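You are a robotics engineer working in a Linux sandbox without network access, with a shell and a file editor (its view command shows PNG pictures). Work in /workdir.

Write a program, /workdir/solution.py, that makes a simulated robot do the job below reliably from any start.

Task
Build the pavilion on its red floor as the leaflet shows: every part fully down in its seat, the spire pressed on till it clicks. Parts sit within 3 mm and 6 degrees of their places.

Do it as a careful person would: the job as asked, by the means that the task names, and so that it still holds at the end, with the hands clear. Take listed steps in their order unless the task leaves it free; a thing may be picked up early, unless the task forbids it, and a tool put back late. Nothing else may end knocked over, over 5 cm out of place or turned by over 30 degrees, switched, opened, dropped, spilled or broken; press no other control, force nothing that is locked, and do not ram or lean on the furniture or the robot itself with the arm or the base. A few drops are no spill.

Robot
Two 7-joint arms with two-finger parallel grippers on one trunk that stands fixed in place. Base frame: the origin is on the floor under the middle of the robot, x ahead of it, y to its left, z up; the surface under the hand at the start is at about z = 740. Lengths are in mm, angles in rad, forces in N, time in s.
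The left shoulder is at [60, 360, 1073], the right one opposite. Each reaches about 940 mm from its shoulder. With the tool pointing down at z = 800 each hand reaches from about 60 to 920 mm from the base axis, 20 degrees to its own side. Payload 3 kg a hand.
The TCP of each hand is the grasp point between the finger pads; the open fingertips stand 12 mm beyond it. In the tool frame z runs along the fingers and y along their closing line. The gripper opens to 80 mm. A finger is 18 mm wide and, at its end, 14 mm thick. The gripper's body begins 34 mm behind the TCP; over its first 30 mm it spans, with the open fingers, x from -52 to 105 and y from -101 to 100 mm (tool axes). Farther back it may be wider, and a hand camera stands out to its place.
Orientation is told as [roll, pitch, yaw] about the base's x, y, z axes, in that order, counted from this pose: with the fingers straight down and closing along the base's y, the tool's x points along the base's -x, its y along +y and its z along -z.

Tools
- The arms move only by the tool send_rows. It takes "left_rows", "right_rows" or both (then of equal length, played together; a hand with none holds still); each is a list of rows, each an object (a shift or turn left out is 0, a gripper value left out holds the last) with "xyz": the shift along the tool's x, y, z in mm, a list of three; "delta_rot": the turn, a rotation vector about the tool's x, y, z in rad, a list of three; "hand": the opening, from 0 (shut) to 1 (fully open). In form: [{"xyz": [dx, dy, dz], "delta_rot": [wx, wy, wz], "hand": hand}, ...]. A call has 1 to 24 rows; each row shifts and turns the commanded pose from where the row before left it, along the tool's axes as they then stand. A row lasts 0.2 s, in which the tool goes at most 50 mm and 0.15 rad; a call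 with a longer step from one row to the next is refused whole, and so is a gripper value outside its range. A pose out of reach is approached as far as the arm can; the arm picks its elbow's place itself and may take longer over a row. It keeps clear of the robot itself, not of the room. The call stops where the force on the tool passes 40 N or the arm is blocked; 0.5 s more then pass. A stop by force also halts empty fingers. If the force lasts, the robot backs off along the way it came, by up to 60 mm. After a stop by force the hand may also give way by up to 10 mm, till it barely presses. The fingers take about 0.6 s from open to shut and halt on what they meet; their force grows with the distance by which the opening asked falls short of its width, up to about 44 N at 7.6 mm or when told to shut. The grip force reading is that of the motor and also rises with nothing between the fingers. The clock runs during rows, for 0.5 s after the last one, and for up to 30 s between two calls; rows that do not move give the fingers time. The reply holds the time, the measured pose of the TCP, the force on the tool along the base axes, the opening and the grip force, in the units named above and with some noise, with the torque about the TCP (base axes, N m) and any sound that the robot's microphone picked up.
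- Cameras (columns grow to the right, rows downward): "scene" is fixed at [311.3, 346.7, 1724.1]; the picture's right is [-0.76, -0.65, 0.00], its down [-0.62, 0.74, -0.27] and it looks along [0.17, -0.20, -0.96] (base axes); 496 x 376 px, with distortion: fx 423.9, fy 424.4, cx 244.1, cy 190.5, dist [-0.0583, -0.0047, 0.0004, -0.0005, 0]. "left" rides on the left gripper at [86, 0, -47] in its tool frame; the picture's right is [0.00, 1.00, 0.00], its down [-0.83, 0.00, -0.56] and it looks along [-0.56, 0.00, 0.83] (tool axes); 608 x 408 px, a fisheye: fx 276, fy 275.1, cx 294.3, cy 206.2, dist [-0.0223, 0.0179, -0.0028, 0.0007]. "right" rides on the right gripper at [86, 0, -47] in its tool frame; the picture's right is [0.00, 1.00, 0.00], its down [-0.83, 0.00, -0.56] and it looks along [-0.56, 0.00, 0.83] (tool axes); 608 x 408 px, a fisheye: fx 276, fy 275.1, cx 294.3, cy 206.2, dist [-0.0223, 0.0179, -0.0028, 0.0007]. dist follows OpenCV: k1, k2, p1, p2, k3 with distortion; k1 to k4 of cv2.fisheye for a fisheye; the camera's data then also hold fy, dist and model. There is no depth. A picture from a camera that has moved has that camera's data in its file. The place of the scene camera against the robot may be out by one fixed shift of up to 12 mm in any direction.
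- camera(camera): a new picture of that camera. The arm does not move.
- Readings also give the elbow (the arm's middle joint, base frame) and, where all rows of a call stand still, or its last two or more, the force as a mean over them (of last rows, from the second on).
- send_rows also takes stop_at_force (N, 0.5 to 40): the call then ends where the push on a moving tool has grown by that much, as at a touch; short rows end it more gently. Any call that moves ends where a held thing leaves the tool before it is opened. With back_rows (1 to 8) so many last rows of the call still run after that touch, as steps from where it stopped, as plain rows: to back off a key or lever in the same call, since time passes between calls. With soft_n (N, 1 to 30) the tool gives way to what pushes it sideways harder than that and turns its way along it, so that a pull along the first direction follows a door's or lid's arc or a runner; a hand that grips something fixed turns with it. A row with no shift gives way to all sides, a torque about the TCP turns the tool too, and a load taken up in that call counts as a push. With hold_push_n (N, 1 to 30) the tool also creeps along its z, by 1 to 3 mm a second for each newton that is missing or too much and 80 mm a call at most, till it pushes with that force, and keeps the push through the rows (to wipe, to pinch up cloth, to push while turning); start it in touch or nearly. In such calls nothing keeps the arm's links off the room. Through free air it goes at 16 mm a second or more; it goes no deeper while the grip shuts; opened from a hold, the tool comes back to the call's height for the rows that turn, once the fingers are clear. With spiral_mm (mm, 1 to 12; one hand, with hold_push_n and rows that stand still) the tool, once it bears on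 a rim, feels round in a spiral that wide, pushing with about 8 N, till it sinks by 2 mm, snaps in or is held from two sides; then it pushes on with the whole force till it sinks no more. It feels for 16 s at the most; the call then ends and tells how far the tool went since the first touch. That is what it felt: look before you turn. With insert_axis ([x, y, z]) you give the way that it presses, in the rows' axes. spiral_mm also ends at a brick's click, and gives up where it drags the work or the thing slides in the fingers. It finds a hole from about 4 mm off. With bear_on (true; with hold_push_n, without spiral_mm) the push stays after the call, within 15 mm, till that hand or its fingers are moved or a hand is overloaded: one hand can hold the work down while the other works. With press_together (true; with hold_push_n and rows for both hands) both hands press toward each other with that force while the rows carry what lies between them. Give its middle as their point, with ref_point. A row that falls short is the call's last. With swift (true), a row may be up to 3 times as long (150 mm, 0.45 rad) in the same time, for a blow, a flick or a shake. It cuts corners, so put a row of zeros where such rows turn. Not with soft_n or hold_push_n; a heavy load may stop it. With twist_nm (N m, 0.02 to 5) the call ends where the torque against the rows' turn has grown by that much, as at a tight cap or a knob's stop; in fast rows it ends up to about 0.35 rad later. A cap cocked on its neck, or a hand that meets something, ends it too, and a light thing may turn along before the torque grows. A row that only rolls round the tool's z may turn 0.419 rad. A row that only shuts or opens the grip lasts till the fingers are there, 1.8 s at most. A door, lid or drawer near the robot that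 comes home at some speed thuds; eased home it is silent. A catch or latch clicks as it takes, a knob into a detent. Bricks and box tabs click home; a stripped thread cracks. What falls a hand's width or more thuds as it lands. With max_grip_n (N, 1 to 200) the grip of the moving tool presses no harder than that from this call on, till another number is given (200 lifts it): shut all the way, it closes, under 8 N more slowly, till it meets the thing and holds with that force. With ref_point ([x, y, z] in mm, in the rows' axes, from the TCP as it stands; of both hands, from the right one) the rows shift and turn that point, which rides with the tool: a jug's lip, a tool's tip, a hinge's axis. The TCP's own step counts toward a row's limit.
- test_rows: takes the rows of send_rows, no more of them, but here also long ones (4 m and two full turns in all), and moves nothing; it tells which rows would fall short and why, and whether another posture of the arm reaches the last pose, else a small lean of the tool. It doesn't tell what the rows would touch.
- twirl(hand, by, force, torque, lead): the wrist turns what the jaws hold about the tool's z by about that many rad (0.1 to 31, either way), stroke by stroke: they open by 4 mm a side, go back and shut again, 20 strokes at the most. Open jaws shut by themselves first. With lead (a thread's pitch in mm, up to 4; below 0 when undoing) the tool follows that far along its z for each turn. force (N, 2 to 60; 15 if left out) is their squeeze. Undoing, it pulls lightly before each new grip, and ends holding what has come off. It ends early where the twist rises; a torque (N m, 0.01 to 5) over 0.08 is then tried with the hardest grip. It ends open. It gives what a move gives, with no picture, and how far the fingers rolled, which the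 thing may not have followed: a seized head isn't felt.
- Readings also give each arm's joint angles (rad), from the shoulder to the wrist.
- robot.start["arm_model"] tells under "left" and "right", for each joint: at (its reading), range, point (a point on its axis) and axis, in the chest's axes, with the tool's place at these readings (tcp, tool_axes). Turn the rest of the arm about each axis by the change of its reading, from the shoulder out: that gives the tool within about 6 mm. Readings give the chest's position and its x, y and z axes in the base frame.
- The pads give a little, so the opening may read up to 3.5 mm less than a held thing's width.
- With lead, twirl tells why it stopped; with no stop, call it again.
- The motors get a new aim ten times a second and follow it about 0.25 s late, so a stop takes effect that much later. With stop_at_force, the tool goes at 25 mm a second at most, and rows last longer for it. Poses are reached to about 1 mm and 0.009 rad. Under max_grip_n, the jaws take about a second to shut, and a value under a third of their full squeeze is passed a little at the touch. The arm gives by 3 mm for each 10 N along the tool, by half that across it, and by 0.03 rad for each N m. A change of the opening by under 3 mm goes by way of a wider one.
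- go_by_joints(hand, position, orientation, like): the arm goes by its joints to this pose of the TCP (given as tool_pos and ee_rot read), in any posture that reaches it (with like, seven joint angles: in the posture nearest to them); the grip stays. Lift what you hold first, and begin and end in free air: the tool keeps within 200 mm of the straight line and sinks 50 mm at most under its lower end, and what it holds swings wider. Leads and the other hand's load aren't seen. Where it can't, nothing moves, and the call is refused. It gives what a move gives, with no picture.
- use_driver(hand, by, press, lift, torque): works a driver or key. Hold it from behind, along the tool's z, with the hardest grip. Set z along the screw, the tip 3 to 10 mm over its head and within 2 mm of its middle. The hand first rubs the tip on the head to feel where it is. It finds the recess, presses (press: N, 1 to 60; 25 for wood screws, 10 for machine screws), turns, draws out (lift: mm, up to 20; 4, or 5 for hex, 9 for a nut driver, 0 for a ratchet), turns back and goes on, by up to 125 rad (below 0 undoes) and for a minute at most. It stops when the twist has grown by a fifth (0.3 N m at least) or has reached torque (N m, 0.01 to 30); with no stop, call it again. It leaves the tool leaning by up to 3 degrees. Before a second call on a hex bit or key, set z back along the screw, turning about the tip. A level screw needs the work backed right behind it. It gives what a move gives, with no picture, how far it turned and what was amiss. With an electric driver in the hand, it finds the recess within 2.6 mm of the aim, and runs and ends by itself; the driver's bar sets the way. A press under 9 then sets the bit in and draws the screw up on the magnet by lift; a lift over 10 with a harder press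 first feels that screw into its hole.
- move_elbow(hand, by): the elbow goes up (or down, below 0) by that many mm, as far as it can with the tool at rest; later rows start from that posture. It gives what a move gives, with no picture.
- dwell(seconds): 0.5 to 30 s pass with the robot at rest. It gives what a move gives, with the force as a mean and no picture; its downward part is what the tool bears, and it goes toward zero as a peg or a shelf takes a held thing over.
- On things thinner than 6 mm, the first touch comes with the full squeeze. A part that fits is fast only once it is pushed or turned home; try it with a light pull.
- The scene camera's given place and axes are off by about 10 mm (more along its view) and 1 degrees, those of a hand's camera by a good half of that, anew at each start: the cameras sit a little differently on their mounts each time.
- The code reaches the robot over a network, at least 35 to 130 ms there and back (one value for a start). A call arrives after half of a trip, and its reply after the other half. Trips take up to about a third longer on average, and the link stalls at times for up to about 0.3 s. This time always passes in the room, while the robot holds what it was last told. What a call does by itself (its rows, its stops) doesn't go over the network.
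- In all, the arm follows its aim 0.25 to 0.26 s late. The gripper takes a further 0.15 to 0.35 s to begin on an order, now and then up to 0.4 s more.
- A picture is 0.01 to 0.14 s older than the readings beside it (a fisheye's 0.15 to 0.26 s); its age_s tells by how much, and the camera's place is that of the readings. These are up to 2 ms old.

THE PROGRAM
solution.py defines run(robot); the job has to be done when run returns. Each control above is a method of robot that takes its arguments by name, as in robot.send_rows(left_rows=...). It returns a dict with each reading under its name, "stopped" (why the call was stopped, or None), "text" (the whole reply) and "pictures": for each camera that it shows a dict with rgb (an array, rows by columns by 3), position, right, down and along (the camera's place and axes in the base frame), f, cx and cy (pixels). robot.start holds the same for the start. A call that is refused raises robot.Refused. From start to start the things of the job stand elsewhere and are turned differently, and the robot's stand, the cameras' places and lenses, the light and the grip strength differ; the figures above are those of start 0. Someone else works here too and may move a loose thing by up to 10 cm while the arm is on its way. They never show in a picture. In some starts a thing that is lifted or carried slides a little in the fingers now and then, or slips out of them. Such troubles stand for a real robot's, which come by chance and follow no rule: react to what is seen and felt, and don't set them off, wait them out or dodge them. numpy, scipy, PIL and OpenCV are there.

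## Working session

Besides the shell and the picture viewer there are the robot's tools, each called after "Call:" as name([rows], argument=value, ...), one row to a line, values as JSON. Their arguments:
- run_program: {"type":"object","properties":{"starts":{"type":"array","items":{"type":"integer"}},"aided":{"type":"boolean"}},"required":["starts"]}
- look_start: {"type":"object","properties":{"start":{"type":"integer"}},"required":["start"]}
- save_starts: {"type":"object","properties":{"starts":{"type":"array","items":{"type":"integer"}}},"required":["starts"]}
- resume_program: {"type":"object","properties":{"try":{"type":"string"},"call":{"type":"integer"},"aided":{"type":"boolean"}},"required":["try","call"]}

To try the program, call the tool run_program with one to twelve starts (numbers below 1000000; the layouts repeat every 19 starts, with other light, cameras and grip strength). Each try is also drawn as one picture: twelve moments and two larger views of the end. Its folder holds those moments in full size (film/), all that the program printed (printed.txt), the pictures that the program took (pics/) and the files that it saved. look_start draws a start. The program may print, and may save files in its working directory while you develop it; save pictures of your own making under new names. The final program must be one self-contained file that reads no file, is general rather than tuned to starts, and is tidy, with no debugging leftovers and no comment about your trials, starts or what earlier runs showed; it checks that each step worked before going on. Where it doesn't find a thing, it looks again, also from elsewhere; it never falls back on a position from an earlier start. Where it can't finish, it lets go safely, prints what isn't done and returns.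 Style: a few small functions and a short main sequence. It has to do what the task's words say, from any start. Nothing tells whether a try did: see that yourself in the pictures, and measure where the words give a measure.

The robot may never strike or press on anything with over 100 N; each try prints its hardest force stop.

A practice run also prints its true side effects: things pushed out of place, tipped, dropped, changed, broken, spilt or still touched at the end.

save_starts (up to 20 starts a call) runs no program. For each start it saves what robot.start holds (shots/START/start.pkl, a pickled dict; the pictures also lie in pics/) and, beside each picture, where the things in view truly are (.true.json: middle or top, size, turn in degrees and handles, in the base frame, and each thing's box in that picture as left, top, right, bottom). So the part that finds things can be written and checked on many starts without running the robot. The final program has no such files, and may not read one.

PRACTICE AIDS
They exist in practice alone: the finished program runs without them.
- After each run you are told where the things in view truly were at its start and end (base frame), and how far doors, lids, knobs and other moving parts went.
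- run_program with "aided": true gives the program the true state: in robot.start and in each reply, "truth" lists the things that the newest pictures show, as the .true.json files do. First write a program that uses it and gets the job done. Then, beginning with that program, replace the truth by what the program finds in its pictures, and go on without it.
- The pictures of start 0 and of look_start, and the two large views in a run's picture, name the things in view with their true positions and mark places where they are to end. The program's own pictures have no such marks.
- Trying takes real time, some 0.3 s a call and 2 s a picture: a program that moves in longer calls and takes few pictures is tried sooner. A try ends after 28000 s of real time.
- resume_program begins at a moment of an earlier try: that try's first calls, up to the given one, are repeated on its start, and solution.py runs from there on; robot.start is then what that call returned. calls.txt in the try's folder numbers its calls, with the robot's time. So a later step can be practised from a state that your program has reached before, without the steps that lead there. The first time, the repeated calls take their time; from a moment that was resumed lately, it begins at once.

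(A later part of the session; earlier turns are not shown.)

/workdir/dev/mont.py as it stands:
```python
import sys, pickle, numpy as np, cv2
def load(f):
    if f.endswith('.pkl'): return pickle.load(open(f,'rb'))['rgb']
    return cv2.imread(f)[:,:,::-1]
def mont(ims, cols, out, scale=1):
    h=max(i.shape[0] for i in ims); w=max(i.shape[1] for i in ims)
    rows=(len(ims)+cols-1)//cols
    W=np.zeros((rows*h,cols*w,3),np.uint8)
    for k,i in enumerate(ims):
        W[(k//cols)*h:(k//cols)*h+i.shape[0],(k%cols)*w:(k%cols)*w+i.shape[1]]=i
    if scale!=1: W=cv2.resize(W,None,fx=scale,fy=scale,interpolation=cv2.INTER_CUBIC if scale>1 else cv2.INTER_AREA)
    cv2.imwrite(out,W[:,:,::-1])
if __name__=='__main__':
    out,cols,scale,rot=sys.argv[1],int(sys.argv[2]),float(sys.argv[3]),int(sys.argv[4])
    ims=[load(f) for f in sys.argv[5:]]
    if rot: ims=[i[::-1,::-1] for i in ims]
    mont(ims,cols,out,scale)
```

```bash
cd /workdir && cat src/c_vision.py src/d_survey.py
```

```text
# ---------------------------------------------------------------- vision

LENS = pose((85.8, 0, -46.75))
LENS[:3, :3] = unit(np.array([[0, 1, 0], [-.826, 0, -.563], [-.563, 0, .826]])).T
LIKENESS = np.array([[1, -1, 0], [-.2, 1, -.9], [-1, 1, 0], [-.6, 0, 1], [.8, .2, -1.4],
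                     [1, 0, -1], [.3, .3, .4], [.5, .5, -1.2]], np.float32)


class View:
    """A picture of the hand camera; `mount` corrects the camera's place on the hand."""

    def __init__(self, picture, opening, mount=np.eye(4), tint=(1, 1, 1)):
        axes = np.array([picture[key] for key in ("right", "down", "along")]).T
        self.given = pose(picture["position"], Rotation.from_matrix(axes).as_rotvec())
        self.tool, self.mount = self.given @ inv(LENS), mount
        self.focal = np.array([picture["f"], picture["fy"]])
        self.centre = np.array([picture["cx"], picture["cy"]])
        self.warp = np.r_[picture["dist"][3::-1], 1]
        self.rgb = picture["rgb"] / (255 * np.float32(tint))
        self.fingers = finger_shape(opening)

    @property
    def camera(self):
        return self.given @ self.mount

    def project(self, points):
        local = carry(inv(self.camera), points)
        across = np.hypot(local[..., :1], local[..., 1:2]) + 1e-9
        angle = np.arctan2(across, local[..., 2:])
        radius = np.minimum(angle, 1.5) * np.polyval(self.warp, np.minimum(angle, 1.5) ** 2)
        return self.centre + self.focal * radius * local[..., :2] / across

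    def shows(self, points, hiders=()):
        """Which points lie in the picture, hidden by neither the fingers nor the hiders."""
        pixels = self.project(points)
        shown = np.linalg.norm((pixels - self.centre) / self.focal, axis=1) < 1.03
        shown &= ((pixels > 4) & (pixels < np.array(self.rgb.shape[1::-1]) - 5)).all(1)
        for shape, T in [(self.fingers, self.tool), *hiders]:
            back = inv(T)
            shown[shown] = ~shape.hides(carry(back, points[shown]), carry(back, self.camera[:3, 3]), .8)
        return shown


def sample(image, pixels):
    pixels = pixels.astype(np.float32)
    return cv2.remap(image, pixels[..., 0], pixels[..., 1], cv2.INTER_LINEAR, borderMode=cv2.BORDER_REPLICATE)


def outline(view, shape, T, hiders):
    """A shape's visible edge points, with their outward directions in the picture, colours and weights."""
    points, tangent, face_a, face_b, (sharp, colour, *_) = (
        *np.split(shape.edges[:, :12], 4, 1), shape.edges[:, 12:].T)
    eye = carry(inv(T), view.camera[:3, 3])
    sight = unit(eye - points)
    front_a, front_b = (face_a * sight).sum(1) > .15 * (sharp == 2), (face_b * sight).sum(1) > 0
    keep = np.where(sharp == 2, front_a, (front_a != front_b) | (front_a & (sharp == 1)))
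    outward = np.where((front_a & (sharp > 0))[:, None], face_b, unit(face_a + face_b))
    keep[keep] = ~shape.hides(points[keep], eye, -.25)
    keep[keep] = view.shows(carry(T, points[keep]), hiders)
    points = points[keep]
    pixels, ahead, outside = (view.project(carry(T, points + .1 * step))
                              for step in (0, tangent[keep], outward[keep]))
    normal = unit(ahead - pixels)[:, ::-1] * [1, -1]
    normal *= np.sign(((outside - pixels) * normal).sum(1))[:, None]
    length = 10 * np.linalg.norm(ahead - pixels, axis=1)
    return points, normal, colour[keep].astype(int), np.minimum(length / 3, 1)


def nearest_edges(view, pixels, normal, colour, reach):
    """How far along each normal the nearest clear colour edge lies, and how much it counts."""
    steps = np.arange(-reach - 2, reach + 2.01, .5)
    line = pixels[:, None] + steps[:, None] * normal[:, None]
    beside = normal[:, None, ::-1] * [1, -1]
    profile = sum(sample(view.rgb, line + k * beside) for k in (-1, 0, 1)) / 3
    change = gaussian_filter1d(profile, 1.5, axis=1, order=1)
    slope = np.linalg.norm(change, axis=2) / (np.linalg.norm(profile, axis=2).mean(1, keepdims=True) + .1)
    leaving = (change * LIKENESS[colour][:, None]).sum(2) < 0
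    peak = (slope >= np.roll(slope, 1, 1)) & (slope > np.roll(slope, -1, 1)) & (abs(steps) <= reach)
    merit = peak * slope * np.where(leaving, 1, np.where(colour == WHITE, .6, 0)[:, None])
    best = (merit * np.exp(-.7 * (steps / reach) ** 2)).argmax(1).clip(1, len(steps) - 2)
    before, top, after = (slope[np.arange(len(best)), best + k] for k in (-1, 0, 1))
    offset = steps[best] + .25 * np.clip((after - before) / (2 * top - before - after + 1e-9), -1, 1)
    return offset, merit.any(1) * np.clip(top / .015 - .3, 0, 1)


def shifted(T, frame, step):
    return frame @ pose(step[:3], step[3:6]) @ inv(frame) @ T


def search(view, shape, T, spread, frame, hiders):
    """The pose within `spread` of T at which the shape's outline best bounds its colours."""
    random = np.random.default_rng(0)
    for blur, share in ((4, 1), (2.5, .4), (1.3, .15)):
        visible = outline(view, shape, T, hiders)
        if len(visible[0]) < 8:
            break
        points, normal, colour, size = (column[::1 + len(column) // 250] for column in visible)
        steps = random.uniform(-1, 1, (1000, 6)) * spread * share
        steps[0] = 0
        local = carry(inv(frame) @ T, points)
        moved = local @ Rotation.from_rotvec(steps[:, 3:]).as_matrix().swapaxes(1, 2) + steps[:, None, :3]
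        pixels, score = view.project(carry(frame, moved)), 0
        for c in set(colour):
            image = cv2.GaussianBlur(view.rgb @ LIKENESS[c], (0, 0), blur / 2)
            at, out = pixels[:, colour == c], blur * normal[colour == c]
            score = score + np.tanh(8 * (sample(image, at - out) - sample(image, at + out))) @ size[colour == c]
        T = shifted(T, frame, steps[score.argmax()])
    return T


def refine(views, shape, T, spread, frame, hiders, calibrate=False):
    """Pulls the outline onto the pictures' edges. Returns the pose and the share that matches."""
    scale = np.r_[spread, np.multiply(calibrate, [15, 15, 15, .02, .02, .02])]
    free, mount = np.flatnonzero(scale), views[0].mount

    def place(x):
        step = np.zeros(12)
        step[free] = x * scale[free]
        for view in views:
            view.mount = mount @ pose(step[6:9], step[9:])
        return shifted(T, frame, step)

    def misses(x):
        at = place(x)
        return np.concatenate([((view.project(carry(at, points)) - goal) * normal).sum(1)
                               for view, points, goal, normal, *_ in matches])

    x = np.zeros(len(free))
    for reach in (4, 3, 2, 2):
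        matches, at = [], place(x)
        for view in views:
            points, normal, colour, size = outline(view, shape, at, hiders)
            if len(points) >= 8:
                pixels = view.project(carry(at, points))
                offset, strength = nearest_edges(view, pixels, normal, colour, reach)
                matches.append((view, points, pixels + offset[:, None] * normal, normal, strength, size))
        if not matches:
            return at, 0.
        (strength, size), miss = np.hstack([match[4:] for match in matches]), misses(x)
        slopes = np.array([(misses(x + 1e-4 * e) - miss) / 1e-4 for e in np.eye(len(x))]).T
        for _ in range(5):
            weighted = slopes.T * strength * size / (1 + (miss / (.25 * reach)) ** 2)
            step = -np.linalg.solve(weighted @ slopes + np.eye(len(x)), weighted @ miss + x)
            x, miss = x + step, miss + slopes @ step
    tolerance = .6 + 110 / min(distance(view.camera, T) for view in views)  # pixels
    return place(x), np.average(np.minimum(2 * strength, 1) * (abs(miss) < tolerance), weights=size)


def locate(view, shape, T, spread, frame=None, hiders=()):
    """The pose of a shape expected near T, and how well it fits (0 to 1).

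    `spread` bounds its shifts and turns along the axes of `frame`, by default its own.
    """
    frame, spread = T if frame is None else frame, np.array(spread, float)
    guesses = T, search(view, shape, T, spread, frame, hiders)
    return max((refine([view], shape, guess, spread, frame, hiders) for guess in guesses), key=lambda f: f[1])


# ---------------------------------------------------------------- reading the table

# Shares of red and green, with the table as grey; the last four are other things' colours.
PALETTE = {RED: (.58, .19), YELLOW: (.455, .435), TEAL: (.12, .42), WHITE: (.29, .333), BROWN: (.43, .385),
           WOOD: (.385, .355), -1: (.333, .333), -2: (.49, .34), -3: (.25, .43), -4: (.44, .24)}
CELL = 3.
SURE = .5  # the share of an outline that must match
PLAN = np.stack(np.meshgrid(np.arange(250, 1100, CELL), np.arange(-560, 800, CELL), indexing="ij"), -1)


def shares(rgb):
    return (rgb[..., :2] + .005) / (rgb.sum(-1, keepdims=True) + .015)


def from_above(view, height):
    """The picture laid flat on a level plane, and where it shows that plane."""
    points = np.dstack([PLAN, np.full(PLAN.shape[:2], height)])
    shown = view.shows(points.reshape(-1, 3)).reshape(PLAN.shape[:2])
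    return sample(view.rgb, view.project(points)), shown


def colours(rgb):
    gaps = np.linalg.norm(shares(rgb)[:, :, None] - np.array(list(PALETTE.values())), axis=-1)
    return np.where(rgb.sum(-1) > .25, np.array(list(PALETTE))[gaps.argmin(-1)], -1)


def table_tint(views, height):
    """The commonest colour in front of the robot, scaled so that the table becomes mid grey."""
    middle = (abs(PLAN - (600, 50)) < (170, 350)).all(-1)
    rgb = np.vstack([flat[shown & middle] for flat, shown in (from_above(v, height) for v in views)])
    counts = np.histogram2d(*shares(rgb).T, 200, [(0, 1)] * 2)[0]
    mode = np.unravel_index(cv2.GaussianBlur(counts, (0, 0), 1.5).argmax(), counts.shape)
    return np.median(rgb[np.linalg.norm(shares(rgb) - (np.array(mode) + .5) / 200, axis=1) < .015], 0) / .55


def blobs(view, kind, table):
    """Places on the table where a patch of the kind's colour has about the kind's size."""
    flat, shown = from_above(view, table + .45 * kind.height)
    mask = cv2.medianBlur(((colours(flat) == kind.colour) & shown).astype(np.uint8), 3)
    if kind is BLOCK:
        mask = cv2.morphologyEx(mask, cv2.MORPH_CLOSE, np.ones((9, 9)))
    _, labels, stats, _ = cv2.connectedComponentsWithStats(mask)
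    size = stats[:, 4] * CELL ** 2 / kind.area
    return [PLAN[labels == k] for k in np.flatnonzero((size > .35) & (size < 3)) if k]


def standing_guesses(kind, patch, table):
    """Upright poses that could have made a patch."""
    middle, _, degrees = cv2.minAreaRect(patch.astype(np.float32))
    if not kind.turns:
        return [upright(*patch.mean(0), table)]
    offsets = (0, -20, 20, -40, 40) if kind in (RAILING, PILLAR) else (0,)
    return [upright(*middle, table, np.radians(degrees + quarter + offset))
            for quarter in range(0, 360 // kind.turns, 90) for offset in offsets]


def candidates(views, kind, shape, table, hiders):
    """The poses at which the views show a thing of this kind, best first, each with its fit."""
    found = []
    for view in views:
        for patch in blobs(view, kind, table):
            if any(np.linalg.norm(T[:2, 3] - patch.mean(0)) < 25 and fit > SURE for T, fit in found):
                continue
            spread = [15, 15, 0, 0, 0, .2 * (kind.turns > 0)]
            T, _ = max((locate(view, shape, guess, spread, hiders=hiders)
                        for guess in standing_guesses(kind, patch, table)), key=lambda f: f[1])
            found.append(refine(views, shape, T, spread, T, hiders))
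    return sorted(found, key=lambda f: -f[1])


def strongest_border(flats, measure, area, angles, length):
    """The straight border on the table across which a measure of colour rises most.

    Returns its strength and a pose at its middle whose x points across it.
    """
    total, count = 0, 0
    for flat, shown in flats:
        shown = cv2.erode(shown.astype(np.uint8), np.ones((7, 7))) * area
        total = total + shown * np.array(np.gradient(cv2.GaussianBlur(measure(flat), (0, 0), 1)))
        count = count + shown
    rise = total / np.maximum(count, 1)
    best, middle, size = (0, None), np.array(PLAN.shape[1::-1]) / 2, max(PLAN.shape)
    for angle in angles:
        turn = cv2.getRotationMatrix2D(middle, -np.degrees(angle), 1)
        turn[:, 2] += size / 2 - middle
        across = np.cos(angle) * rise[0] + np.sin(angle) * rise[1] - .05 * (count > 0)
        score = cv2.blur(cv2.warpAffine(across, turn, (size, size)), (int(length / CELL), 1))
        if score.max() > best[0]:
            cell = cv2.invertAffineTransform(turn) @ np.r_[cv2.minMaxLoc(score)[3], 1]
            best = score.max(), upright(*(PLAN[0, 0] + CELL * cell[::-1]), 0, angle)
    return best


def fixtures(views, table):
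    """Boxes (pose, half sizes) for the table, the wall beyond its left edge and the leaning leaflets."""
    def bluer(rgb):
        return np.clip((1 / 3 - shares(rgb)[..., 0]) / .02, -.2, 1)

    def whiter(rgb):
        return np.clip((rgb[..., 2] - .55 * rgb[..., 0] - .27) / .12, 0, 1)

    flats = [from_above(view, table) for view in views]
    boxes = [(upright(z=table - 503), (2000, 2000, 500))]
    strength, edge = strongest_border(flats, bluer, PLAN[..., 1] > 430, np.pi / 2 + np.linspace(-.1, .1, 11), 450)
    if strength > .05:
        boxes.append((edge @ pose((520, 0, table)), (500, 2000, 2000)))
    area = PLAN[..., 0] > 600
    for _ in range(2):
        strength, edge = strongest_border(flats, whiter, area, np.linspace(-.5, .5, 41), 420)
        if strength > .03:
            boxes.append((edge @ pose((-8, 0, table), (0, .47, 0)) @ pose((40, 0, 140)), (40, 230, 165)))
            area = area & (abs(PLAN[..., 1] - edge[1, 3]) > 230)
    return boxes


def fit_mount(views, sightings):
    """Finds the camera's true mount from views of the floor. Returns the floor's pose."""
    corners = np.c_[CORNERS, np.full(4, FLOOR_TOP)]
    first = sightings[0]

    def misses(x):
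        floor = carry(upright(*x[6:]), corners)
        seen = [carry(view.given @ pose(x[:3], x[3:6]) @ inv(view.camera) @ T, corners)
                for view, T in zip(views, sightings)]
        return np.r_[np.ravel(np.array(seen) - floor), x[:3] / 10, x[3:6] * 60]

    x = least_squares(misses, np.r_[np.zeros(6), first[:3, 3], yaw_of(first)], loss="soft_l1").x
    floor = upright(*x[6:])
    for view in views:
        view.mount = pose(x[:3], x[3:6])
    for _ in range(2):
        floor, fit = refine(views, FLOOR.shape, floor, [20, 20, 20, 0, 0, .1], floor, (), calibrate=True)
    return floor, fit
```

```bash
cd /workdir && cat src/e_arm.py src/f_site.py
```

```text
# ---------------------------------------------------------------- the arm

DOWN = pose(turn=(0, np.pi, 0))


def hand_pose(x, y, z, yaw=0., pitch=0.):
    """The tool pointing down; a positive pitch lifts the camera's side of the hand."""
    return upright(x, y, z, yaw) @ pose(turn=(0, pitch, 0)) @ DOWN


class Arm:
    """One arm. `pose` is where its tool is; `aim` is where it was sent, round which it lands with some scatter."""

    def __init__(self, robot, side):
        self.robot, self.side, self.mount, self.tint = robot, side, np.eye(4), np.ones(3)
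        model, chest = robot.start["arm_model"][side], np.array(robot.start["chest position"])
        self.rest, self.limits = np.array(model["at"]), np.array(model["range"]).T + [[.08], [-.08]]
        self.limits[0, 3] = .62  # keeps the elbow bent
        self.pivots, self.axes = model["point"] + chest, unit(np.array(model["axis"]))
        self.rest_pose = pose(model["tcp"] + chest, Rotation.from_matrix(model["tool_axes"]).inv().as_rotvec())
        self.read(robot.start)
        self.aim, self.looks = self.pose, 0

    def read(self, reply):
        """Takes in a reply; returns why the call was stopped, if it was."""
        place, angles, self.opening, self.joints, self.force = (
            np.array(reply[f"{self.side}_{name}"], float)
            for name in ("tool_pos", "ee_rot", "gripper_width", "joint angles", "contact_force"))
        self.pose, self.text = pose(place, Rotation.from_euler("xyz", angles).as_rotvec()) @ DOWN, reply["text"]
        if reply["stopped"]:
            self.aim, self.looks = self.pose, 0
        return reply["stopped"]

    def forward(self, joints):
        """The tool's pose, and each joint's place and axis."""
        R, shift, pivots, axes = np.eye(3), np.zeros(3), [], []
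        turns = Rotation.from_rotvec(self.axes * (joints - self.rest)[:, None]).as_matrix()
        for turn, pivot, axis in zip(turns, self.pivots, self.axes):
            pivots.append(R @ pivot + shift)
            axes.append(R @ axis)
            R, shift = R @ turn, R @ (pivot - turn @ pivot) + shift
        return np.vstack([np.c_[R, shift], [0, 0, 0, 1]]) @ self.rest_pose, np.array(pivots), np.array(axes)

    def solve(self, goal):
        """Joint angles for a tool pose with the elbow straight up, or None."""
        bearing = np.arctan2(*(goal[:3, 3] - self.pivots[0])[1::-1])
        roll = np.arctan2(-goal[0, 1], goal[1, 1]) - bearing
        joints = np.array([-bearing, .3, 0, 1.9, 0, 1, (roll + .8 + np.pi) % (2 * np.pi) - .8 - np.pi])
        for _ in range(15):
            tool, pivots, axes = self.forward(joints)
            miss = np.r_[goal[:3, 3] - tool[:3, 3], 300 * turn_of(goal @ inv(tool))]
            if np.linalg.norm(miss) < .3:
                return joints
            slopes = np.c_[np.cross(axes, tool[:3, 3] - pivots), 300 * axes] * (np.arange(7) != 2)[:, None]
            step = np.linalg.solve(slopes @ slopes.T + 50 * np.eye(7), slopes @ miss)
            joints = np.clip(joints + step / max(1, 2 * abs(step).max()), *self.limits)
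        return None

    def send(self, rows, **options):
        for first in range(0, len(rows), 24):
            stopped = self.read(self.robot.send_rows(**{f"{self.side}_rows": rows[first:first + 24]}, **options))
            if stopped:
                return stopped
        return None

    def move(self, goal, step=30., **options):
        """Moves the tool straight to a pose, by `step` a row."""
        change, self.aim = inv(self.aim) @ goal, goal
        turn = turn_of(change)
        count = int(1 + max(np.linalg.norm(change[:3, 3]) / step, np.linalg.norm(turn) / .12))
        return self.send([dict(xyz=(change[:3, 3] @ pose(turn=turn * k / count)[:3, :3] / count).tolist(),
                               delta_rot=(turn / count).tolist()) for k in range(count)], **options)

    def swing(self, goal):
        """Moves to a pose by the joints, or straight where that is refused."""
        angles = Rotation.from_matrix((goal @ DOWN)[:3, :3]).as_euler("xyz")
        try:
            reply = self.robot.go_by_joints(hand=self.side, position=goal[:3, 3].tolist(),
                                            orientation=angles.tolist(), like=self.solve(goal).tolist())
        except self.robot.Refused:
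            return self.move(goal)
        self.aim, self.looks = goal, 2
        return self.read(reply)

    def open(self, width):
        self.send([dict(hand=min(width / 80, 1))])

    def close(self, force):
        self.send([dict(hand=0)], max_grip_n=force)
        self.send([{}] * 2)

    def look(self):
        time.sleep(.4)  # pictures lag behind the readings
        view = View(self.robot.camera(camera=self.side)["pictures"][self.side], self.opening, self.mount, self.tint)
        self.pose, self.looks = view.tool, self.looks + 1
        self.aim = pose((self.aim[:3, 3] - self.pose[:3, 3]) * (1 - 1 / min(self.looks, 4))) @ self.pose
        return view


def box_points(half_x, half_y, low, high, x=0., y=0.):
    """Points over a box's surface."""
    bounds = np.array([(x - half_x, x + half_x), (y - half_y, y + half_y), (low, high)], float)
    grid = np.array(list(product(*(np.linspace(a, b, int((b - a) / 17) + 2) for a, b in bounds))))
    return grid[(grid[:, :, None] == bounds).any((1, 2))]


HAND = np.vstack([box_points(22, 101, -45, -34), box_points(32, 103, -110, -48), box_points(12, 22, -80, -34, -41),
                  box_points(30, 20, -80, -34, 77), box_points(46, 46, -250, -115)])


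@cache
def hand_points(opening):
    fingers = [box_points(half_x, half_y, low, high, y=side * (opening / 2 + half_y))
               for side in (-1, 1) for half_x, half_y, low, high in ((9.5, 7.5, -8, 12), (12, 14, -34, -20))]
    return np.vstack([HAND, *fingers])


def gaps(boxes, points, radii=0.):
    """How far the points, or balls round them, stay from each box."""
    result = []
    for T, half in boxes:
        outside = abs((points - T[:3, 3]) @ T[:3, :3]) - half
        result.append((np.linalg.norm(outside.clip(0), axis=1) + outside.max(1).clip(max=0) - radii).min())
    return np.array(result)


# ---------------------------------------------------------------- the site

BLOCKED = 100  # the effort of a pose that the arm cannot take
SURVEY = [hand_pose(480, y, 1080, 0, .2) for y in (300, 100, -100)] + [hand_pose(560, 330, 1050, 1.2, .1)]
SECOND_LOOK = [hand_pose(640, 250, 1060), hand_pose(640, 0, 1060), hand_pose(450, -50, 1060, -1.2, .3),
               hand_pose(420, 200, 1060, 0, .55)]


class Trouble(Exception):
    """A step has not worked out."""


@dataclass(eq=False)
class Thing:
    kind: Kind
    place: np.ndarray  # its pose on its support
    support: object = None  # another thing or the arm
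    seen: np.ndarray = None  # how it last showed in the hand

    @property
    def pose(self):
        return self.place if self.support is None else self.support.pose @ self.place

    @property
    def base(self):
        return self.support.base if isinstance(self.support, Thing) else self

    @property
    def boxes(self):
        return [(self.pose @ upright(z=(low + high) / 2), (x, y, (high - low) / 2))
                for x, y, low, high in self.kind.boxes]

    @property
    def points(self):
        return carry(self.pose, np.vstack([box_points(*box) for box in self.kind.boxes]))

    def put(self, T, support):
        self.place, self.support = T if support is None else inv(support.pose) @ T, support


class Site:
    """The things on the table, and the arm that works among them."""

    def __init__(self, robot):
        self.arm, self.table, self.fixed = Arm(robot, "left"), 740., []
        self.things = [Thing(kind, upright()) for kind in (FLOOR, BLOCK, URN, ROOF, DOME, SPIRE)]
        self.floor, self.block = self.things[:2]
        self.things += [Thing(kind, upright(x, y, 8.5), self.block)
                        for kind, y in ((RAILING, -85), (PILLAR, 0), (PILLAR, 110)) for x in (-36, 36)]

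    def on(self, support):
        return [thing for thing in self.things if thing.support is support]

    def obstacles(self, *ignored):
        return self.fixed + [box for thing in self.things
                             if thing not in ignored and thing.support is not self.arm for box in thing.boxes]

    def hiders(self, *ignored):
        return [(thing.kind.shape, thing.pose) for thing in self.things if thing not in ignored]

    def room(self, joints, points, boxes):
        """How far the elbow, the wrist and points on the hand stay from each box."""
        tool, pivots, _ = self.arm.forward(joints)
        return np.minimum(gaps(boxes, carry(tool, points)), gaps(boxes, pivots[3:5], np.array([125, 85])))

    def effort(self, tool, opening, boxes):
        """How cramped a pose is, with the way down to it."""
        postures = self.arm.solve(tool), self.arm.solve(raised(tool, 100))
        if any(joints is None for joints in postures):
            return np.inf
        gap = np.minimum(*(self.room(joints, hand_points(opening), boxes) for joints in postures))
        return np.exp(-gap / 6).sum() + BLOCKED * (gap.min() < 1.5)

    def travel(self, goal):
        """Takes the hand and its load through free air, by the shortest way with room."""
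        def aside(T, height, inward):
            place = np.minimum(T[:3, 3], (680, 350, np.inf)) if inward else T[:3, 3]
            return pose((*place[:2], max(place[2], height)), turn_of(T))

        def merit(stops):
            postures = [arm.joints] + [arm.solve(T) for T in stops]
            if any(joints is None for joints in postures):
                return -np.inf
            way = np.vstack([np.linspace(a, b, 2 + int(abs(b - a).max() / .06))[1:]
                             for a, b in zip(postures, postures[1:])])
            gap = np.array([self.room(joints, points, boxes).min() for joints in way])
            return -np.exp((20 - gap) / 8).sum() - len(stops) - len(way) / 20

        arm, boxes, routes = self.arm, self.obstacles(), []
        points = np.vstack([hand_points(round(float(arm.opening))),
                            *(carry(inv(arm.pose), load.points) for load in self.on(arm))])
        for rise, inward in product((0, 60, 130, 220), (False, True)):
            height = min(arm.pose[2, 3], goal[2, 3]) + rise
            stops = [aside(arm.pose, height, False), aside(arm.pose, height, inward),
                     aside(goal, height, inward), aside(goal, height, False), goal]
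            routes.append([b for a, b in zip([arm.pose] + stops, stops) if abs(a - b).max() > 1e-6])
        merits = [merit(stops) for stops in routes]
        if max(merits) < -300:
            raise Trouble("no free way")
        for T in routes[np.argmax(merits)]:
            if arm.swing(T) and distance(arm.pose, T) > 5:
                raise Trouble("the arm was stopped on its way")

    def look_from(self, T):
        self.travel(T)
        return self.arm.look()

    def spot(self, view, thing):
        """Measures a thing near where it should stand; tells whether it is there."""
        frame, spread = pose(thing.pose[:3, 3]), (6, 6, 0, 0, 0, .1 * (thing.kind.turns > 0))
        T, fit = locate(view, thing.kind.shape, thing.pose, spread, frame, self.hiders(thing))
        if fit > SURE:
            thing.put(T, thing.support)
        return fit > SURE

    def find(self, views, thing):
        """Looks for a thing, with all that stands on it, all over the table."""
        family = [other for other in self.things if other.base is thing]
        marker = max((t for t in family if t.kind.colour == thing.kind.colour), key=lambda t: t.pose[2, 3])
        shape, height = Shape(), self.table + marker.pose[2, 3] - thing.pose[2, 3]
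        for other in family:
            shape.add(other.kind.shape, inv(marker.pose) @ other.pose)
        hiders = self.hiders(*family)
        T, fit = refine(views, shape, marker.pose, [3, 3, 0, 0, 0, .03], marker.pose, hiders)
        if fit < SURE + .1:
            T, fit = max([(T, fit)] + candidates(views, marker.kind, shape, height, hiders), key=lambda f: f[1])
        if fit > SURE:
            thing.place = T @ inv(marker.pose) @ thing.place
        return fit > SURE

    def survey(self, views=None):
        """Finds all that stands on the table; what it misses it looks for from elsewhere."""
        missing = self.on(None)
        for poses in (SURVEY, SECOND_LOOK):
            views = views or [self.look_from(T) for T in poses]
            missing, views = [thing for thing in missing if not self.find(views, thing)], None
            if not missing:
                break
        return missing

    def calibrate(self):
        """Finds the camera's tint and mount, the table's height and the fixtures. Returns its survey."""
        def sighting(view):
            fits = [locate(view, FLOOR.shape, guess, (20, 20, 20, 0, 0, .15)) for patch in
                    blobs(view, FLOOR, self.table) for guess in standing_guesses(FLOOR, patch, self.table)]
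            return max(fits, key=lambda f: f[1], default=(None, 0))

        views = [self.look_from(T) for T in SURVEY]
        tint = table_tint(views, self.table)
        self.arm.tint = self.arm.tint * tint
        for view in views:
            view.rgb /= tint
        self.fixed = fixtures(views, self.table)
        seen = [(view, *sighting(view)) for view in views]
        _, floor, fit = max(seen, key=lambda s: s[2])
        if fit < SURE:
            raise Trouble("the floor is not in sight")
        for yaw, pitch in ((1.3, 0), (0, 0), (-1.57, 0), (-.5, .35)):
            hand = hand_pose(0, 0, 0, yaw, pitch)
            view = self.look_from(pose(floor[:3, 3] + (0, 0, FLOOR_TOP) - carry(hand @ LENS, (0, 0, 250))) @ hand)
            seen.append((view, *sighting(view)))
        seen = [(view, T @ upright(yaw=np.pi * (T[:3, 0] @ floor[:3, 0] < 0))) for view, T, fit in seen if fit > .7]
        floor, fit = fit_mount(*zip(*seen)) if len(seen) > 3 else (None, 0)
        if fit < .75:
            raise Trouble("the views of the floor disagree")
        self.floor.place, self.table, self.arm.mount = floor, floor[2, 3], seen[0][0].mount
        for view in views:
            view.mount = self.arm.mount
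        self.fixed = fixtures(views, self.table)
        return views
```

```bash
cd /workdir && cat src/g_job.py src/z_dev.py dev/lib.py dev/resume.py
```

```text
# ---------------------------------------------------------------- the job

PITCHES = (0, .2, -.2, .4, -.4, .6)
SQUEEZE, TOUCH = 18, 3
NUDGES = ((0, 0), (0, 0), (.9, 0), (-.9, 0), (0, .8), (0, -.8), (1.8, 0), (-1.8, 0))
STEPS = [(URN, FLOOR, [upright(z=13)]),
         (RAILING, FLOOR, [upright(x, 0, 13) for x in (-PITCH, PITCH)]),
         (PILLAR, FLOOR, [upright(x, y, 13) for x, y in CORNERS]),
         (ROOF, FLOOR, [upright(z=128)]),
         (DOME, ROOF, [upright(z=34.2)]),
         (SPIRE, DOME, [upright(z=50.6)])]


def grips(kind, pitch):
    """Hand poses in a part's frame, deep enough to hold it and with the palm clear of its top."""
    height = max(kind.grip_height, kind.height - 32 / np.cos(pitch))
    return [hand_pose(0, 0, height, np.radians(yaw), pitch) for yaw in kind.grip_yaws]


def turned(kind, seat):
    """All the poses in which a part fits a seat."""
    return [seat @ upright(yaw=yaw) for yaw in np.linspace(0, 2 * np.pi, kind.turns or 24, endpoint=False)]


def choose_grip(site, part, seat):
    """The grip that leaves most room both where the part stands and at its seat, with its effort."""
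    kind, boxes, options = part.kind, site.obstacles(part), []
    for pitch in sorted(PITCHES, key=lambda p: abs(p - kind.grip_pitch)):
        extra, known = 3 * abs(pitch - kind.grip_pitch), {}
        if options and extra > min(options, key=lambda o: o[0])[0]:
            break
        for grip in grips(kind, pitch):
            hands = {tuple((T @ grip)[:2, 1].round(2) + 0): T @ grip for T in turned(kind, seat)}
            known.update({key: site.effort(hands[key], kind.width + 8, boxes) for key in hands.keys() - known})
            effort = site.effort(part.pose @ grip, kind.width + 20, boxes) + min(known[key] for key in hands)
            options.append((effort + extra, grip))
    return min(options, key=lambda o: o[0])


def holds(arm, kind):
    return kind.width - 9 < arm.opening < kind.width + 3


def grasp(site, part, grip):
    """Comes down on a part, watching that it stays where it is, and closes on it."""
    arm, kind = site.arm, part.kind
    above = kind.height - grip[2, 3] + 22
    arm.open(kind.width + 20)
    site.travel(raised(part.pose @ grip, above + 40))
    for height, step in ((above, 10), (0, 4), (0, 1)):
        if not site.spot(arm.look(), part):
            raise Trouble(f"the {kind.name} is not where it was")
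        if arm.move(raised(part.pose @ grip, height), step, stop_at_force=TOUCH):
            raise Trouble(f"the hand met something on its way down to the {kind.name}")
    arm.close(SQUEEZE)
    view = arm.look()
    if not holds(arm, kind) or not site.spot(view, part):
        raise Trouble(f"the grip on the {kind.name} failed")
    return view


def in_hand(site, view, part):
    """The pose in the hand that the picture alone gives for a held part."""
    for spread in ((2, 1.5, 2, .02, .05, .05), (10, 2, 15, .05, .4, .15)):
        T, fit = locate(view, part.kind.shape, part.pose, spread, view.tool, site.hiders(part))
        if fit > SURE:
            return inv(view.tool) @ T
    raise Trouble(f"the {part.kind.name} does not show in the hand")


def check_hold(site, view, part):
    """Checks that the part is still held, and follows it where it has slid."""
    kind = part.kind
    if not holds(site.arm, kind):
        raise Trouble(f"the {kind.name} slipped out of the fingers")
    seen = in_hand(site, view, part)
    marks = [(0, 0, 0), (0, 0, kind.height), np.multiply((*kind.boxes[0][:2], 0), kind.turns > 0)]
    before, now = (view.project(carry(view.tool @ T, marks)) for T in (part.seen, seen))
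    if np.linalg.norm(now - before, axis=1).mean() > 1:
        part.place, part.seen = seen @ inv(part.seen) @ part.place, seen


def pick(site, part, grip):
    arm = site.arm
    part.seen = in_hand(site, grasp(site, part, grip), part)
    part.put(part.pose, arm)
    arm.move(raised(arm.aim, 20), 5)
    arm.move(raised(arm.aim, 40), 15)
    check_hold(site, arm.look(), part)


def misfit(part, goal):
    """How far a part is from a pose: sideways, upward and by its turn."""
    change = inv(goal) @ part.pose
    return np.linalg.norm(change[:2, 3]), change[2, 3], np.linalg.norm(turn_of(change)[:3 if part.kind.turns else 2])


def line_up(site, part, support, seat, height, nudge=(0, 0)):
    """Looks at the held part and its support, and brings the part to a height over its seat."""
    arm = site.arm
    view = arm.look()
    check_hold(site, view, part)
    if not site.spot(view, support) and part.kind is not ROOF:
        raise Trouble(f"the {support.kind.name} is not where it was")
    goal = raised(support.pose @ seat, height)
    hand = goal @ inv(part.place) if misfit(part, goal)[2] > .015 else arm.aim
    shift = goal[:3, 3] - (hand @ part.place)[:3, 3] + np.r_[unit(hand[:2, :2].T).T @ nudge, 0]
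    if arm.move(pose(shift) @ hand, 8, stop_at_force=2 * TOUCH):
        raise Trouble(f"the {part.kind.name} met something over its seat")


def insert(site, part, support, seat):
    """Feels for the opening of the seat and lowers the held part to its bottom."""
    arm, kind, boxes = site.arm, part.kind, site.obstacles()
    hands = [(support.pose @ T @ inv(part.place), T) for T in turned(kind, seat)]
    efforts = [site.effort(hand, kind.width + 8, boxes) + abs(hand - arm.pose)[:3, :3].max() / 50 for hand, _ in hands]
    if min(efforts) >= BLOCKED:
        raise Trouble(f"the hand has no room at the {kind.name}'s seat")
    hand, seat = hands[np.argmin(efforts)]
    site.travel(raised(hand, kind.depth + 50))
    for gap in (15, 4):
        line_up(site, part, support, seat, kind.depth + gap)
    for nudge in NUDGES:
        line_up(site, part, support, seat, kind.depth + 3, nudge)
        over = arm.aim
        stopped = arm.move(raised(over, -5.5), 6, stop_at_force=4 * TOUCH)
        if not stopped and arm.force[2] < TOUCH:
            touched = arm.move(raised(over, -kind.depth - 8), 1.5, stop_at_force=TOUCH + 1)
            if touched and misfit(part, support.pose @ seat)[1] < 3:
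                return seat
        arm.move(over, 6)
    raise Trouble(f"the {kind.name} does not go into its seat")


def press_home(arm):
    """Presses harder and harder till a click is heard."""
    for force in (8, 8, 8):
        if "click" in arm.text.lower():
            return
        arm.move(raised(arm.aim, -8), .7, stop_at_force=force)


def release(site, part, support):
    """Opens the fingers and lifts them clear of the part."""
    arm = site.arm
    part.put(part.pose, support)
    arm.open(part.kind.width + 8)
    arm.move(raised(arm.aim, part.pose[2, 3] + part.kind.height + 40 - arm.pose[2, 3]), 12)


def install(site, part, support, seat):
    if part.support is not site.arm:
        effort, grip = choose_grip(site, part, seat=support.pose @ seat)
        if effort >= BLOCKED:
            raise Trouble(f"the hand has no room for the {part.kind.name}")
        pick(site, part, grip)
    seat = insert(site, part, support, seat)
    if part.kind is SPIRE:
        press_home(site.arm)
    release(site, part, support)
    part.place = seat
    seen = site.spot(site.arm.look(), part)
    sideways, _, turn = misfit(part, support.pose @ seat)
    if not seen or sideways > 2.8 or turn > .1:
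        raise Trouble(f"the {part.kind.name} does not sit right")


def run(robot):
    site, idle = Site(robot), Arm(robot, "right")
    idle.move(hand_pose(*idle.pose[:2, 3], 1100))
    idle.move(hand_pose(300, -480, 1100), 45)
    site.arm.move(hand_pose(site.arm.pose[0, 3], min(site.arm.pose[1, 3], 350), 1080))
    site.survey(site.calibrate())
    for kind, support_kind, seats in STEPS:
        support = next(thing for thing in site.things if thing.kind is support_kind)
        parts = sorted((thing for thing in site.things if thing.kind is kind), key=lambda t: t.pose[1, 3])
        for part, seat in zip(parts, seats):
            install(site, part, support, seat)
    site.travel(SURVEY[0])


# ================================================================ dev logging
import pickle
np.set_printoptions(precision=1, suppress=True, linewidth=200)
_S = dict(n=0, t=0, site=None)
def _six(T): return '[%.1f %.1f %.1f|%.1f %.1f %.1f]' % (*T[:3, 3], *np.degrees(turn_of(T)))
_L = []
def _log(*a): _L.append(' '.join(map(str, ('%4.0f' % _S['t'], *a))))
def _done():
    open('log.txt', 'w').write('\n'.join(_L) + '\n'); print(*[l for l in _L if 'TROUBLE' in l][-4:], sep='\n')
def _wrap(owner, name, after):
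    old = owner[name] if isinstance(owner, dict) else getattr(owner, name)
    def new(*a, **k):
        r = old(*a, **k); after(r, *a, **k); return r
    if isinstance(owner, dict): owner[name] = new
    else: setattr(owner, name, new)
def _read(r, arm, reply):
    _S['t'] = reply['time_s']
    extra = [l for l in reply['text'].split('\n') if l and not l.startswith(('left', 'right', 'chest', 'time_s', 'stops so', 'stopped'))]
    if extra or r: _log('  REPLY', str(r)[:70], extra, 'F', arm.force, 'w', arm.opening)
_wrap(Arm, 'read', _read)
_vinit = View.__init__
def _vnew(self, picture, opening, mount=np.eye(4), tint=(1, 1, 1)):
    _vinit(self, picture, opening, mount, tint); _S['n'] += 1; self.n = _S['n']
    ok, png = cv2.imencode('.png', picture['rgb'])
    s = _S['site']
    state = dict(call=_S['calls'], table=s.table, fixed=s.fixed, mount=s.arm.mount, tint=s.arm.tint, start=_S['start'],
                 seen=[t.seen for t in s.things], things=[(t.kind.name, t.place, 'arm' if t.support is s.arm else t.support and s.things.index(t.support)) for t in s.things])
    pickle.dump(dict(picture, rgb=png, w=float(opening), mount=mount, tint=tint, state=state, things=[(t.kind.name, t.pose, t.support is s.arm) for t in s.things]), open('v%03d.pkl' % self.n, 'wb'))
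View.__init__ = _vnew
_wrap(Site, '__init__', lambda r, s, robot: _S.update(site=s))
_wrap(globals(), 'locate', lambda r, *a, **k: _S.update(last=r))
_spot = Site.spot
def _spot2(self, view, thing, *a, **k):
    T0 = thing.pose; r = _spot(self, view, thing, *a, **k); T, fit = _S['last']
    held = thing.support is self.arm
    F = self.arm.pose if held else pose(T0[:3, 3])
    d = np.r_[F[:3, :3].T @ (T[:3, 3] - T0[:3, 3]), np.degrees(F[:3, :3].T @ turn_of(T @ inv(T0)))]
    _log('  v%d' % view.n, 'held' if held else 'spot', thing.kind.name, '%.2f' % fit, 'd', d, '' if held else T[:3, 3])
    return r
Site.spot = _spot2
_wrap(Site, 'find', lambda r, s, v, t: _log('find', t.kind.name, r, _six(t.pose)))
_wrap(globals(), 'fit_mount', lambda r, v, s: _log('mount', len(v), '%.2f' % r[1], _six(r[0]), _six(v[0].mount)))
_wrap(globals(), 'choose_grip', lambda r, s, p, seat: _log('GRIP', p.kind.name, '%.2f' % r[0], 'at', p.pose[:3, 3], 'h %.0f' % r[1][2, 3], 'yaw,pitch', np.degrees(Rotation.from_matrix((p.pose @ r[1] @ DOWN)[:3, :3]).as_euler('xyz'))[:0:-1]))
_wrap(globals(), 'misfit', lambda r, p, g: _log('  misfit %.2f %.1f %.3f' % r, (p.pose[:2, 3] - g[:2, 3]) @ _S['site'].arm.pose[:2, :2]))
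_wrap(Arm, 'close', lambda r, a, f: _log('  closed', a.opening, a.force))
_wrap(Arm, 'swing', lambda r, a, g: _log('  swing', g[:3, 3], 'err %.1f' % distance(a.pose, g)))
_wrap(Trouble, '__init__', lambda r, s, *a: _log('TROUBLE', *a))
def _hand(r, site, view, part):
    P = part.seen if part.support is site.arm else inv(view.tool) @ part.pose
    _log('  v%d held' % view.n, part.kind.name, '%.2f' % _S['last'][1], r[:3, 3] - P[:3, 3], np.degrees(turn_of(r @ inv(P))))
_wrap(globals(), 'in_hand', _hand)
def _moved(r, arm, goal, step=30, **k):
    if k.get('stop_at_force') == 12: _log('  PROBE', 'F', arm.force, (arm.pose[:3, 3] - goal[:3, 3]) @ arm.pose[:3, :3])
_wrap(Arm, 'move', _moved)


class _Proxy:
    def __init__(s, robot):
        s._r, s.start, s.Refused = robot, robot.start, robot.Refused
    def __getattr__(s, name):
        def call(**k):
            _S['calls'] += 1
            return getattr(s._r, name)(**k)
        return call
_run, _S['calls'] = run, 0
def run(robot):
    _S['start'] = {k: v for k, v in robot.start.items() if k != 'pictures'}
    try: _run(_Proxy(robot))
    except Trouble: pass
    finally: _done()
def _restore(robot, state):
    robot = _Proxy(robot); robot.start = _S['start'] = state['start']; _S['calls'] = state['call']
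    s = Site(robot); s.table, s.fixed, s.arm.mount, s.arm.tint = state['table'], state['fixed'], state['mount'], state['tint']
    for t, (name, place, support) in zip(s.things, state['things']):
        t.place, t.support = place, s.arm if support == 'arm' else None if support is None else s.things[support]
    for t, seen in zip(s.things, state['seen']): t.seen = seen
    s.arm.send([{}]); s.arm.aim = s.arm.pose
    return s
import glob, pickle, time, sys, os
exec(''.join(open(f).read() for f in sorted(glob.glob('/workdir/src/[a-y]_*.py'))))
sys.path.insert(0,'/workdir/dev')
from mont import mont
np.set_printoptions(precision=2, suppress=True, linewidth=190)
def load(f): return pickle.load(open(f,'rb'))
def calpose(c): return pose(c[:3], np.radians(c[3:]))
CAL0 = calpose([3.905,3.785,14.582,0.071,0.589,0.084]); CAL0R = calpose([0.395,-2.135,10.495,0.27,0.709,-0.379])
def view(f, mount=np.eye(4), tint=(1,1,1)):
    p=load(f); v=View(p,p['w'],mount,tint); v.pic=p; return v
def six(T): return np.r_[T[:3,3], np.degrees(turn_of(T))]
def draw(v, items, s=3, crop=True, size=None, hiders=()):
    im=v.pic['rgb'] if hasattr(v,'pic') else (v.rgb.clip(0,1)*255).astype(np.uint8)
    P=[v.project(carry(T,outline(v,sh,T,hiders)[0])) for sh,T in items]
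    A=np.vstack(P)
    H,W=im.shape[:2]
    if crop and len(A): lo=np.maximum(A.min(0)-15,0).astype(int); hi=np.minimum(A.max(0)+15,[W,H]).astype(int)
    else: lo=np.zeros(2,int); hi=np.array([W,H])
    if size: s=size/(hi-lo).max()
    im=cv2.resize(im[lo[1]:hi[1],lo[0]:hi[0]],None,fx=s,fy=s,interpolation=cv2.INTER_CUBIC)
    for k,p in enumerate(P):
        for u in (p-lo+.5)*s-.5: cv2.circle(im,tuple(np.round(u).astype(int)),1,[(0,255,0),(0,255,255),(255,0,255),(60,60,255)][k%4],-1)
    return np.ascontiguousarray(im[::-1,::-1])
KINDS={k.name:k for k in (FLOOR,BLOCK,URN,RAILING,PILLAR,ROOF,DOME,SPIRE)}
def rv(run,n):
    d=glob.glob('/workdir/runs/%03d_start*'%run)[0] if isinstance(run,int) else glob.glob('/workdir/runs/'+run+'*')[0]
    p=load(d+'/v%03d.pkl'%n); p['rgb']=cv2.imdecode(p['rgb'],1)
    v=View(p,p['w'],p['mount'],p['tint']); v.pic=p; v.things=[(KINDS[a],T,h) for a,T,h in p['things']]; return v
def hid(v,i): return [(k.shape,T) for j,(k,T,h) in enumerate(v.things) if j!=i]
def show(ims,cols=2,out='/tmp/v/a.png'):
    H=max(i.shape[0] for i in ims); W=max(i.shape[1] for i in ims)
    ims=[np.pad(i,((0,H-i.shape[0]+3),(0,W-i.shape[1]+3),(0,0))) for i in ims]; ims+=[ims[0]*0]*(-len(ims)%cols)
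    cv2.imwrite(out,np.vstack([np.hstack(ims[i:i+cols]) for i in range(0,len(ims),cols)])[...,::-1])
def overlay(v,idx,poses=None,size=700,focus=None,pad=15):
    im=v.pic['rgb']; poses=poses or {}
    P=[v.project(carry(poses.get(i,v.things[i][1]),outline(v,v.things[i][0].shape,poses.get(i,v.things[i][1]),hid(v,i))[0])) for i in idx]
    A=np.vstack(P if focus is None else [P[focus]]); H,W=im.shape[:2]
    if len(A)==0: A=np.array([[0,0],[W,H]])
    lo=np.maximum(A.min(0)-pad,0).astype(int); hi=np.minimum(A.max(0)+pad,[W,H]).astype(int); s=size/(hi-lo).max()
    im=cv2.resize(im[lo[1]:hi[1],lo[0]:hi[0]],None,fx=s,fy=s,interpolation=cv2.INTER_CUBIC)
    for k,p in enumerate(P):
        for u in (p-lo+.5)*s-.5: cv2.circle(im,tuple(np.round(u).astype(int)),1,[(0,255,0),(0,255,255),(255,0,255),(60,60,255)][k%4],-1)
    return np.ascontiguousarray(im[::-1,::-1])
import sys,glob,pickle,base64,zlib
run,n,snip=sys.argv[1:4]
d=glob.glob('/workdir/runs/'+run+'*')[0]
st=pickle.load(open(d+'/v%03d.pkl'%int(n),'rb'))['state']
src=''.join(open(f).read() for f in sorted(glob.glob('/workdir/src/[a-z]_*.py')))
src+='\nimport base64,zlib\n_STATE=%r\n'%base64.b64encode(zlib.compress(pickle.dumps(st)))
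src+='def run(robot):\n    try: _go(robot)\n    except Trouble: pass\n    finally: _done()\ndef _go(robot):\n    site=_restore(robot,pickle.loads(zlib.decompress(base64.b64decode(_STATE)))); arm=site.arm; T=site.things\n'+''.join('    '+l for l in open(snip))
open('/workdir/solution.py','w').write(src); print(d.split('/')[-1],'call',st['call'])
```

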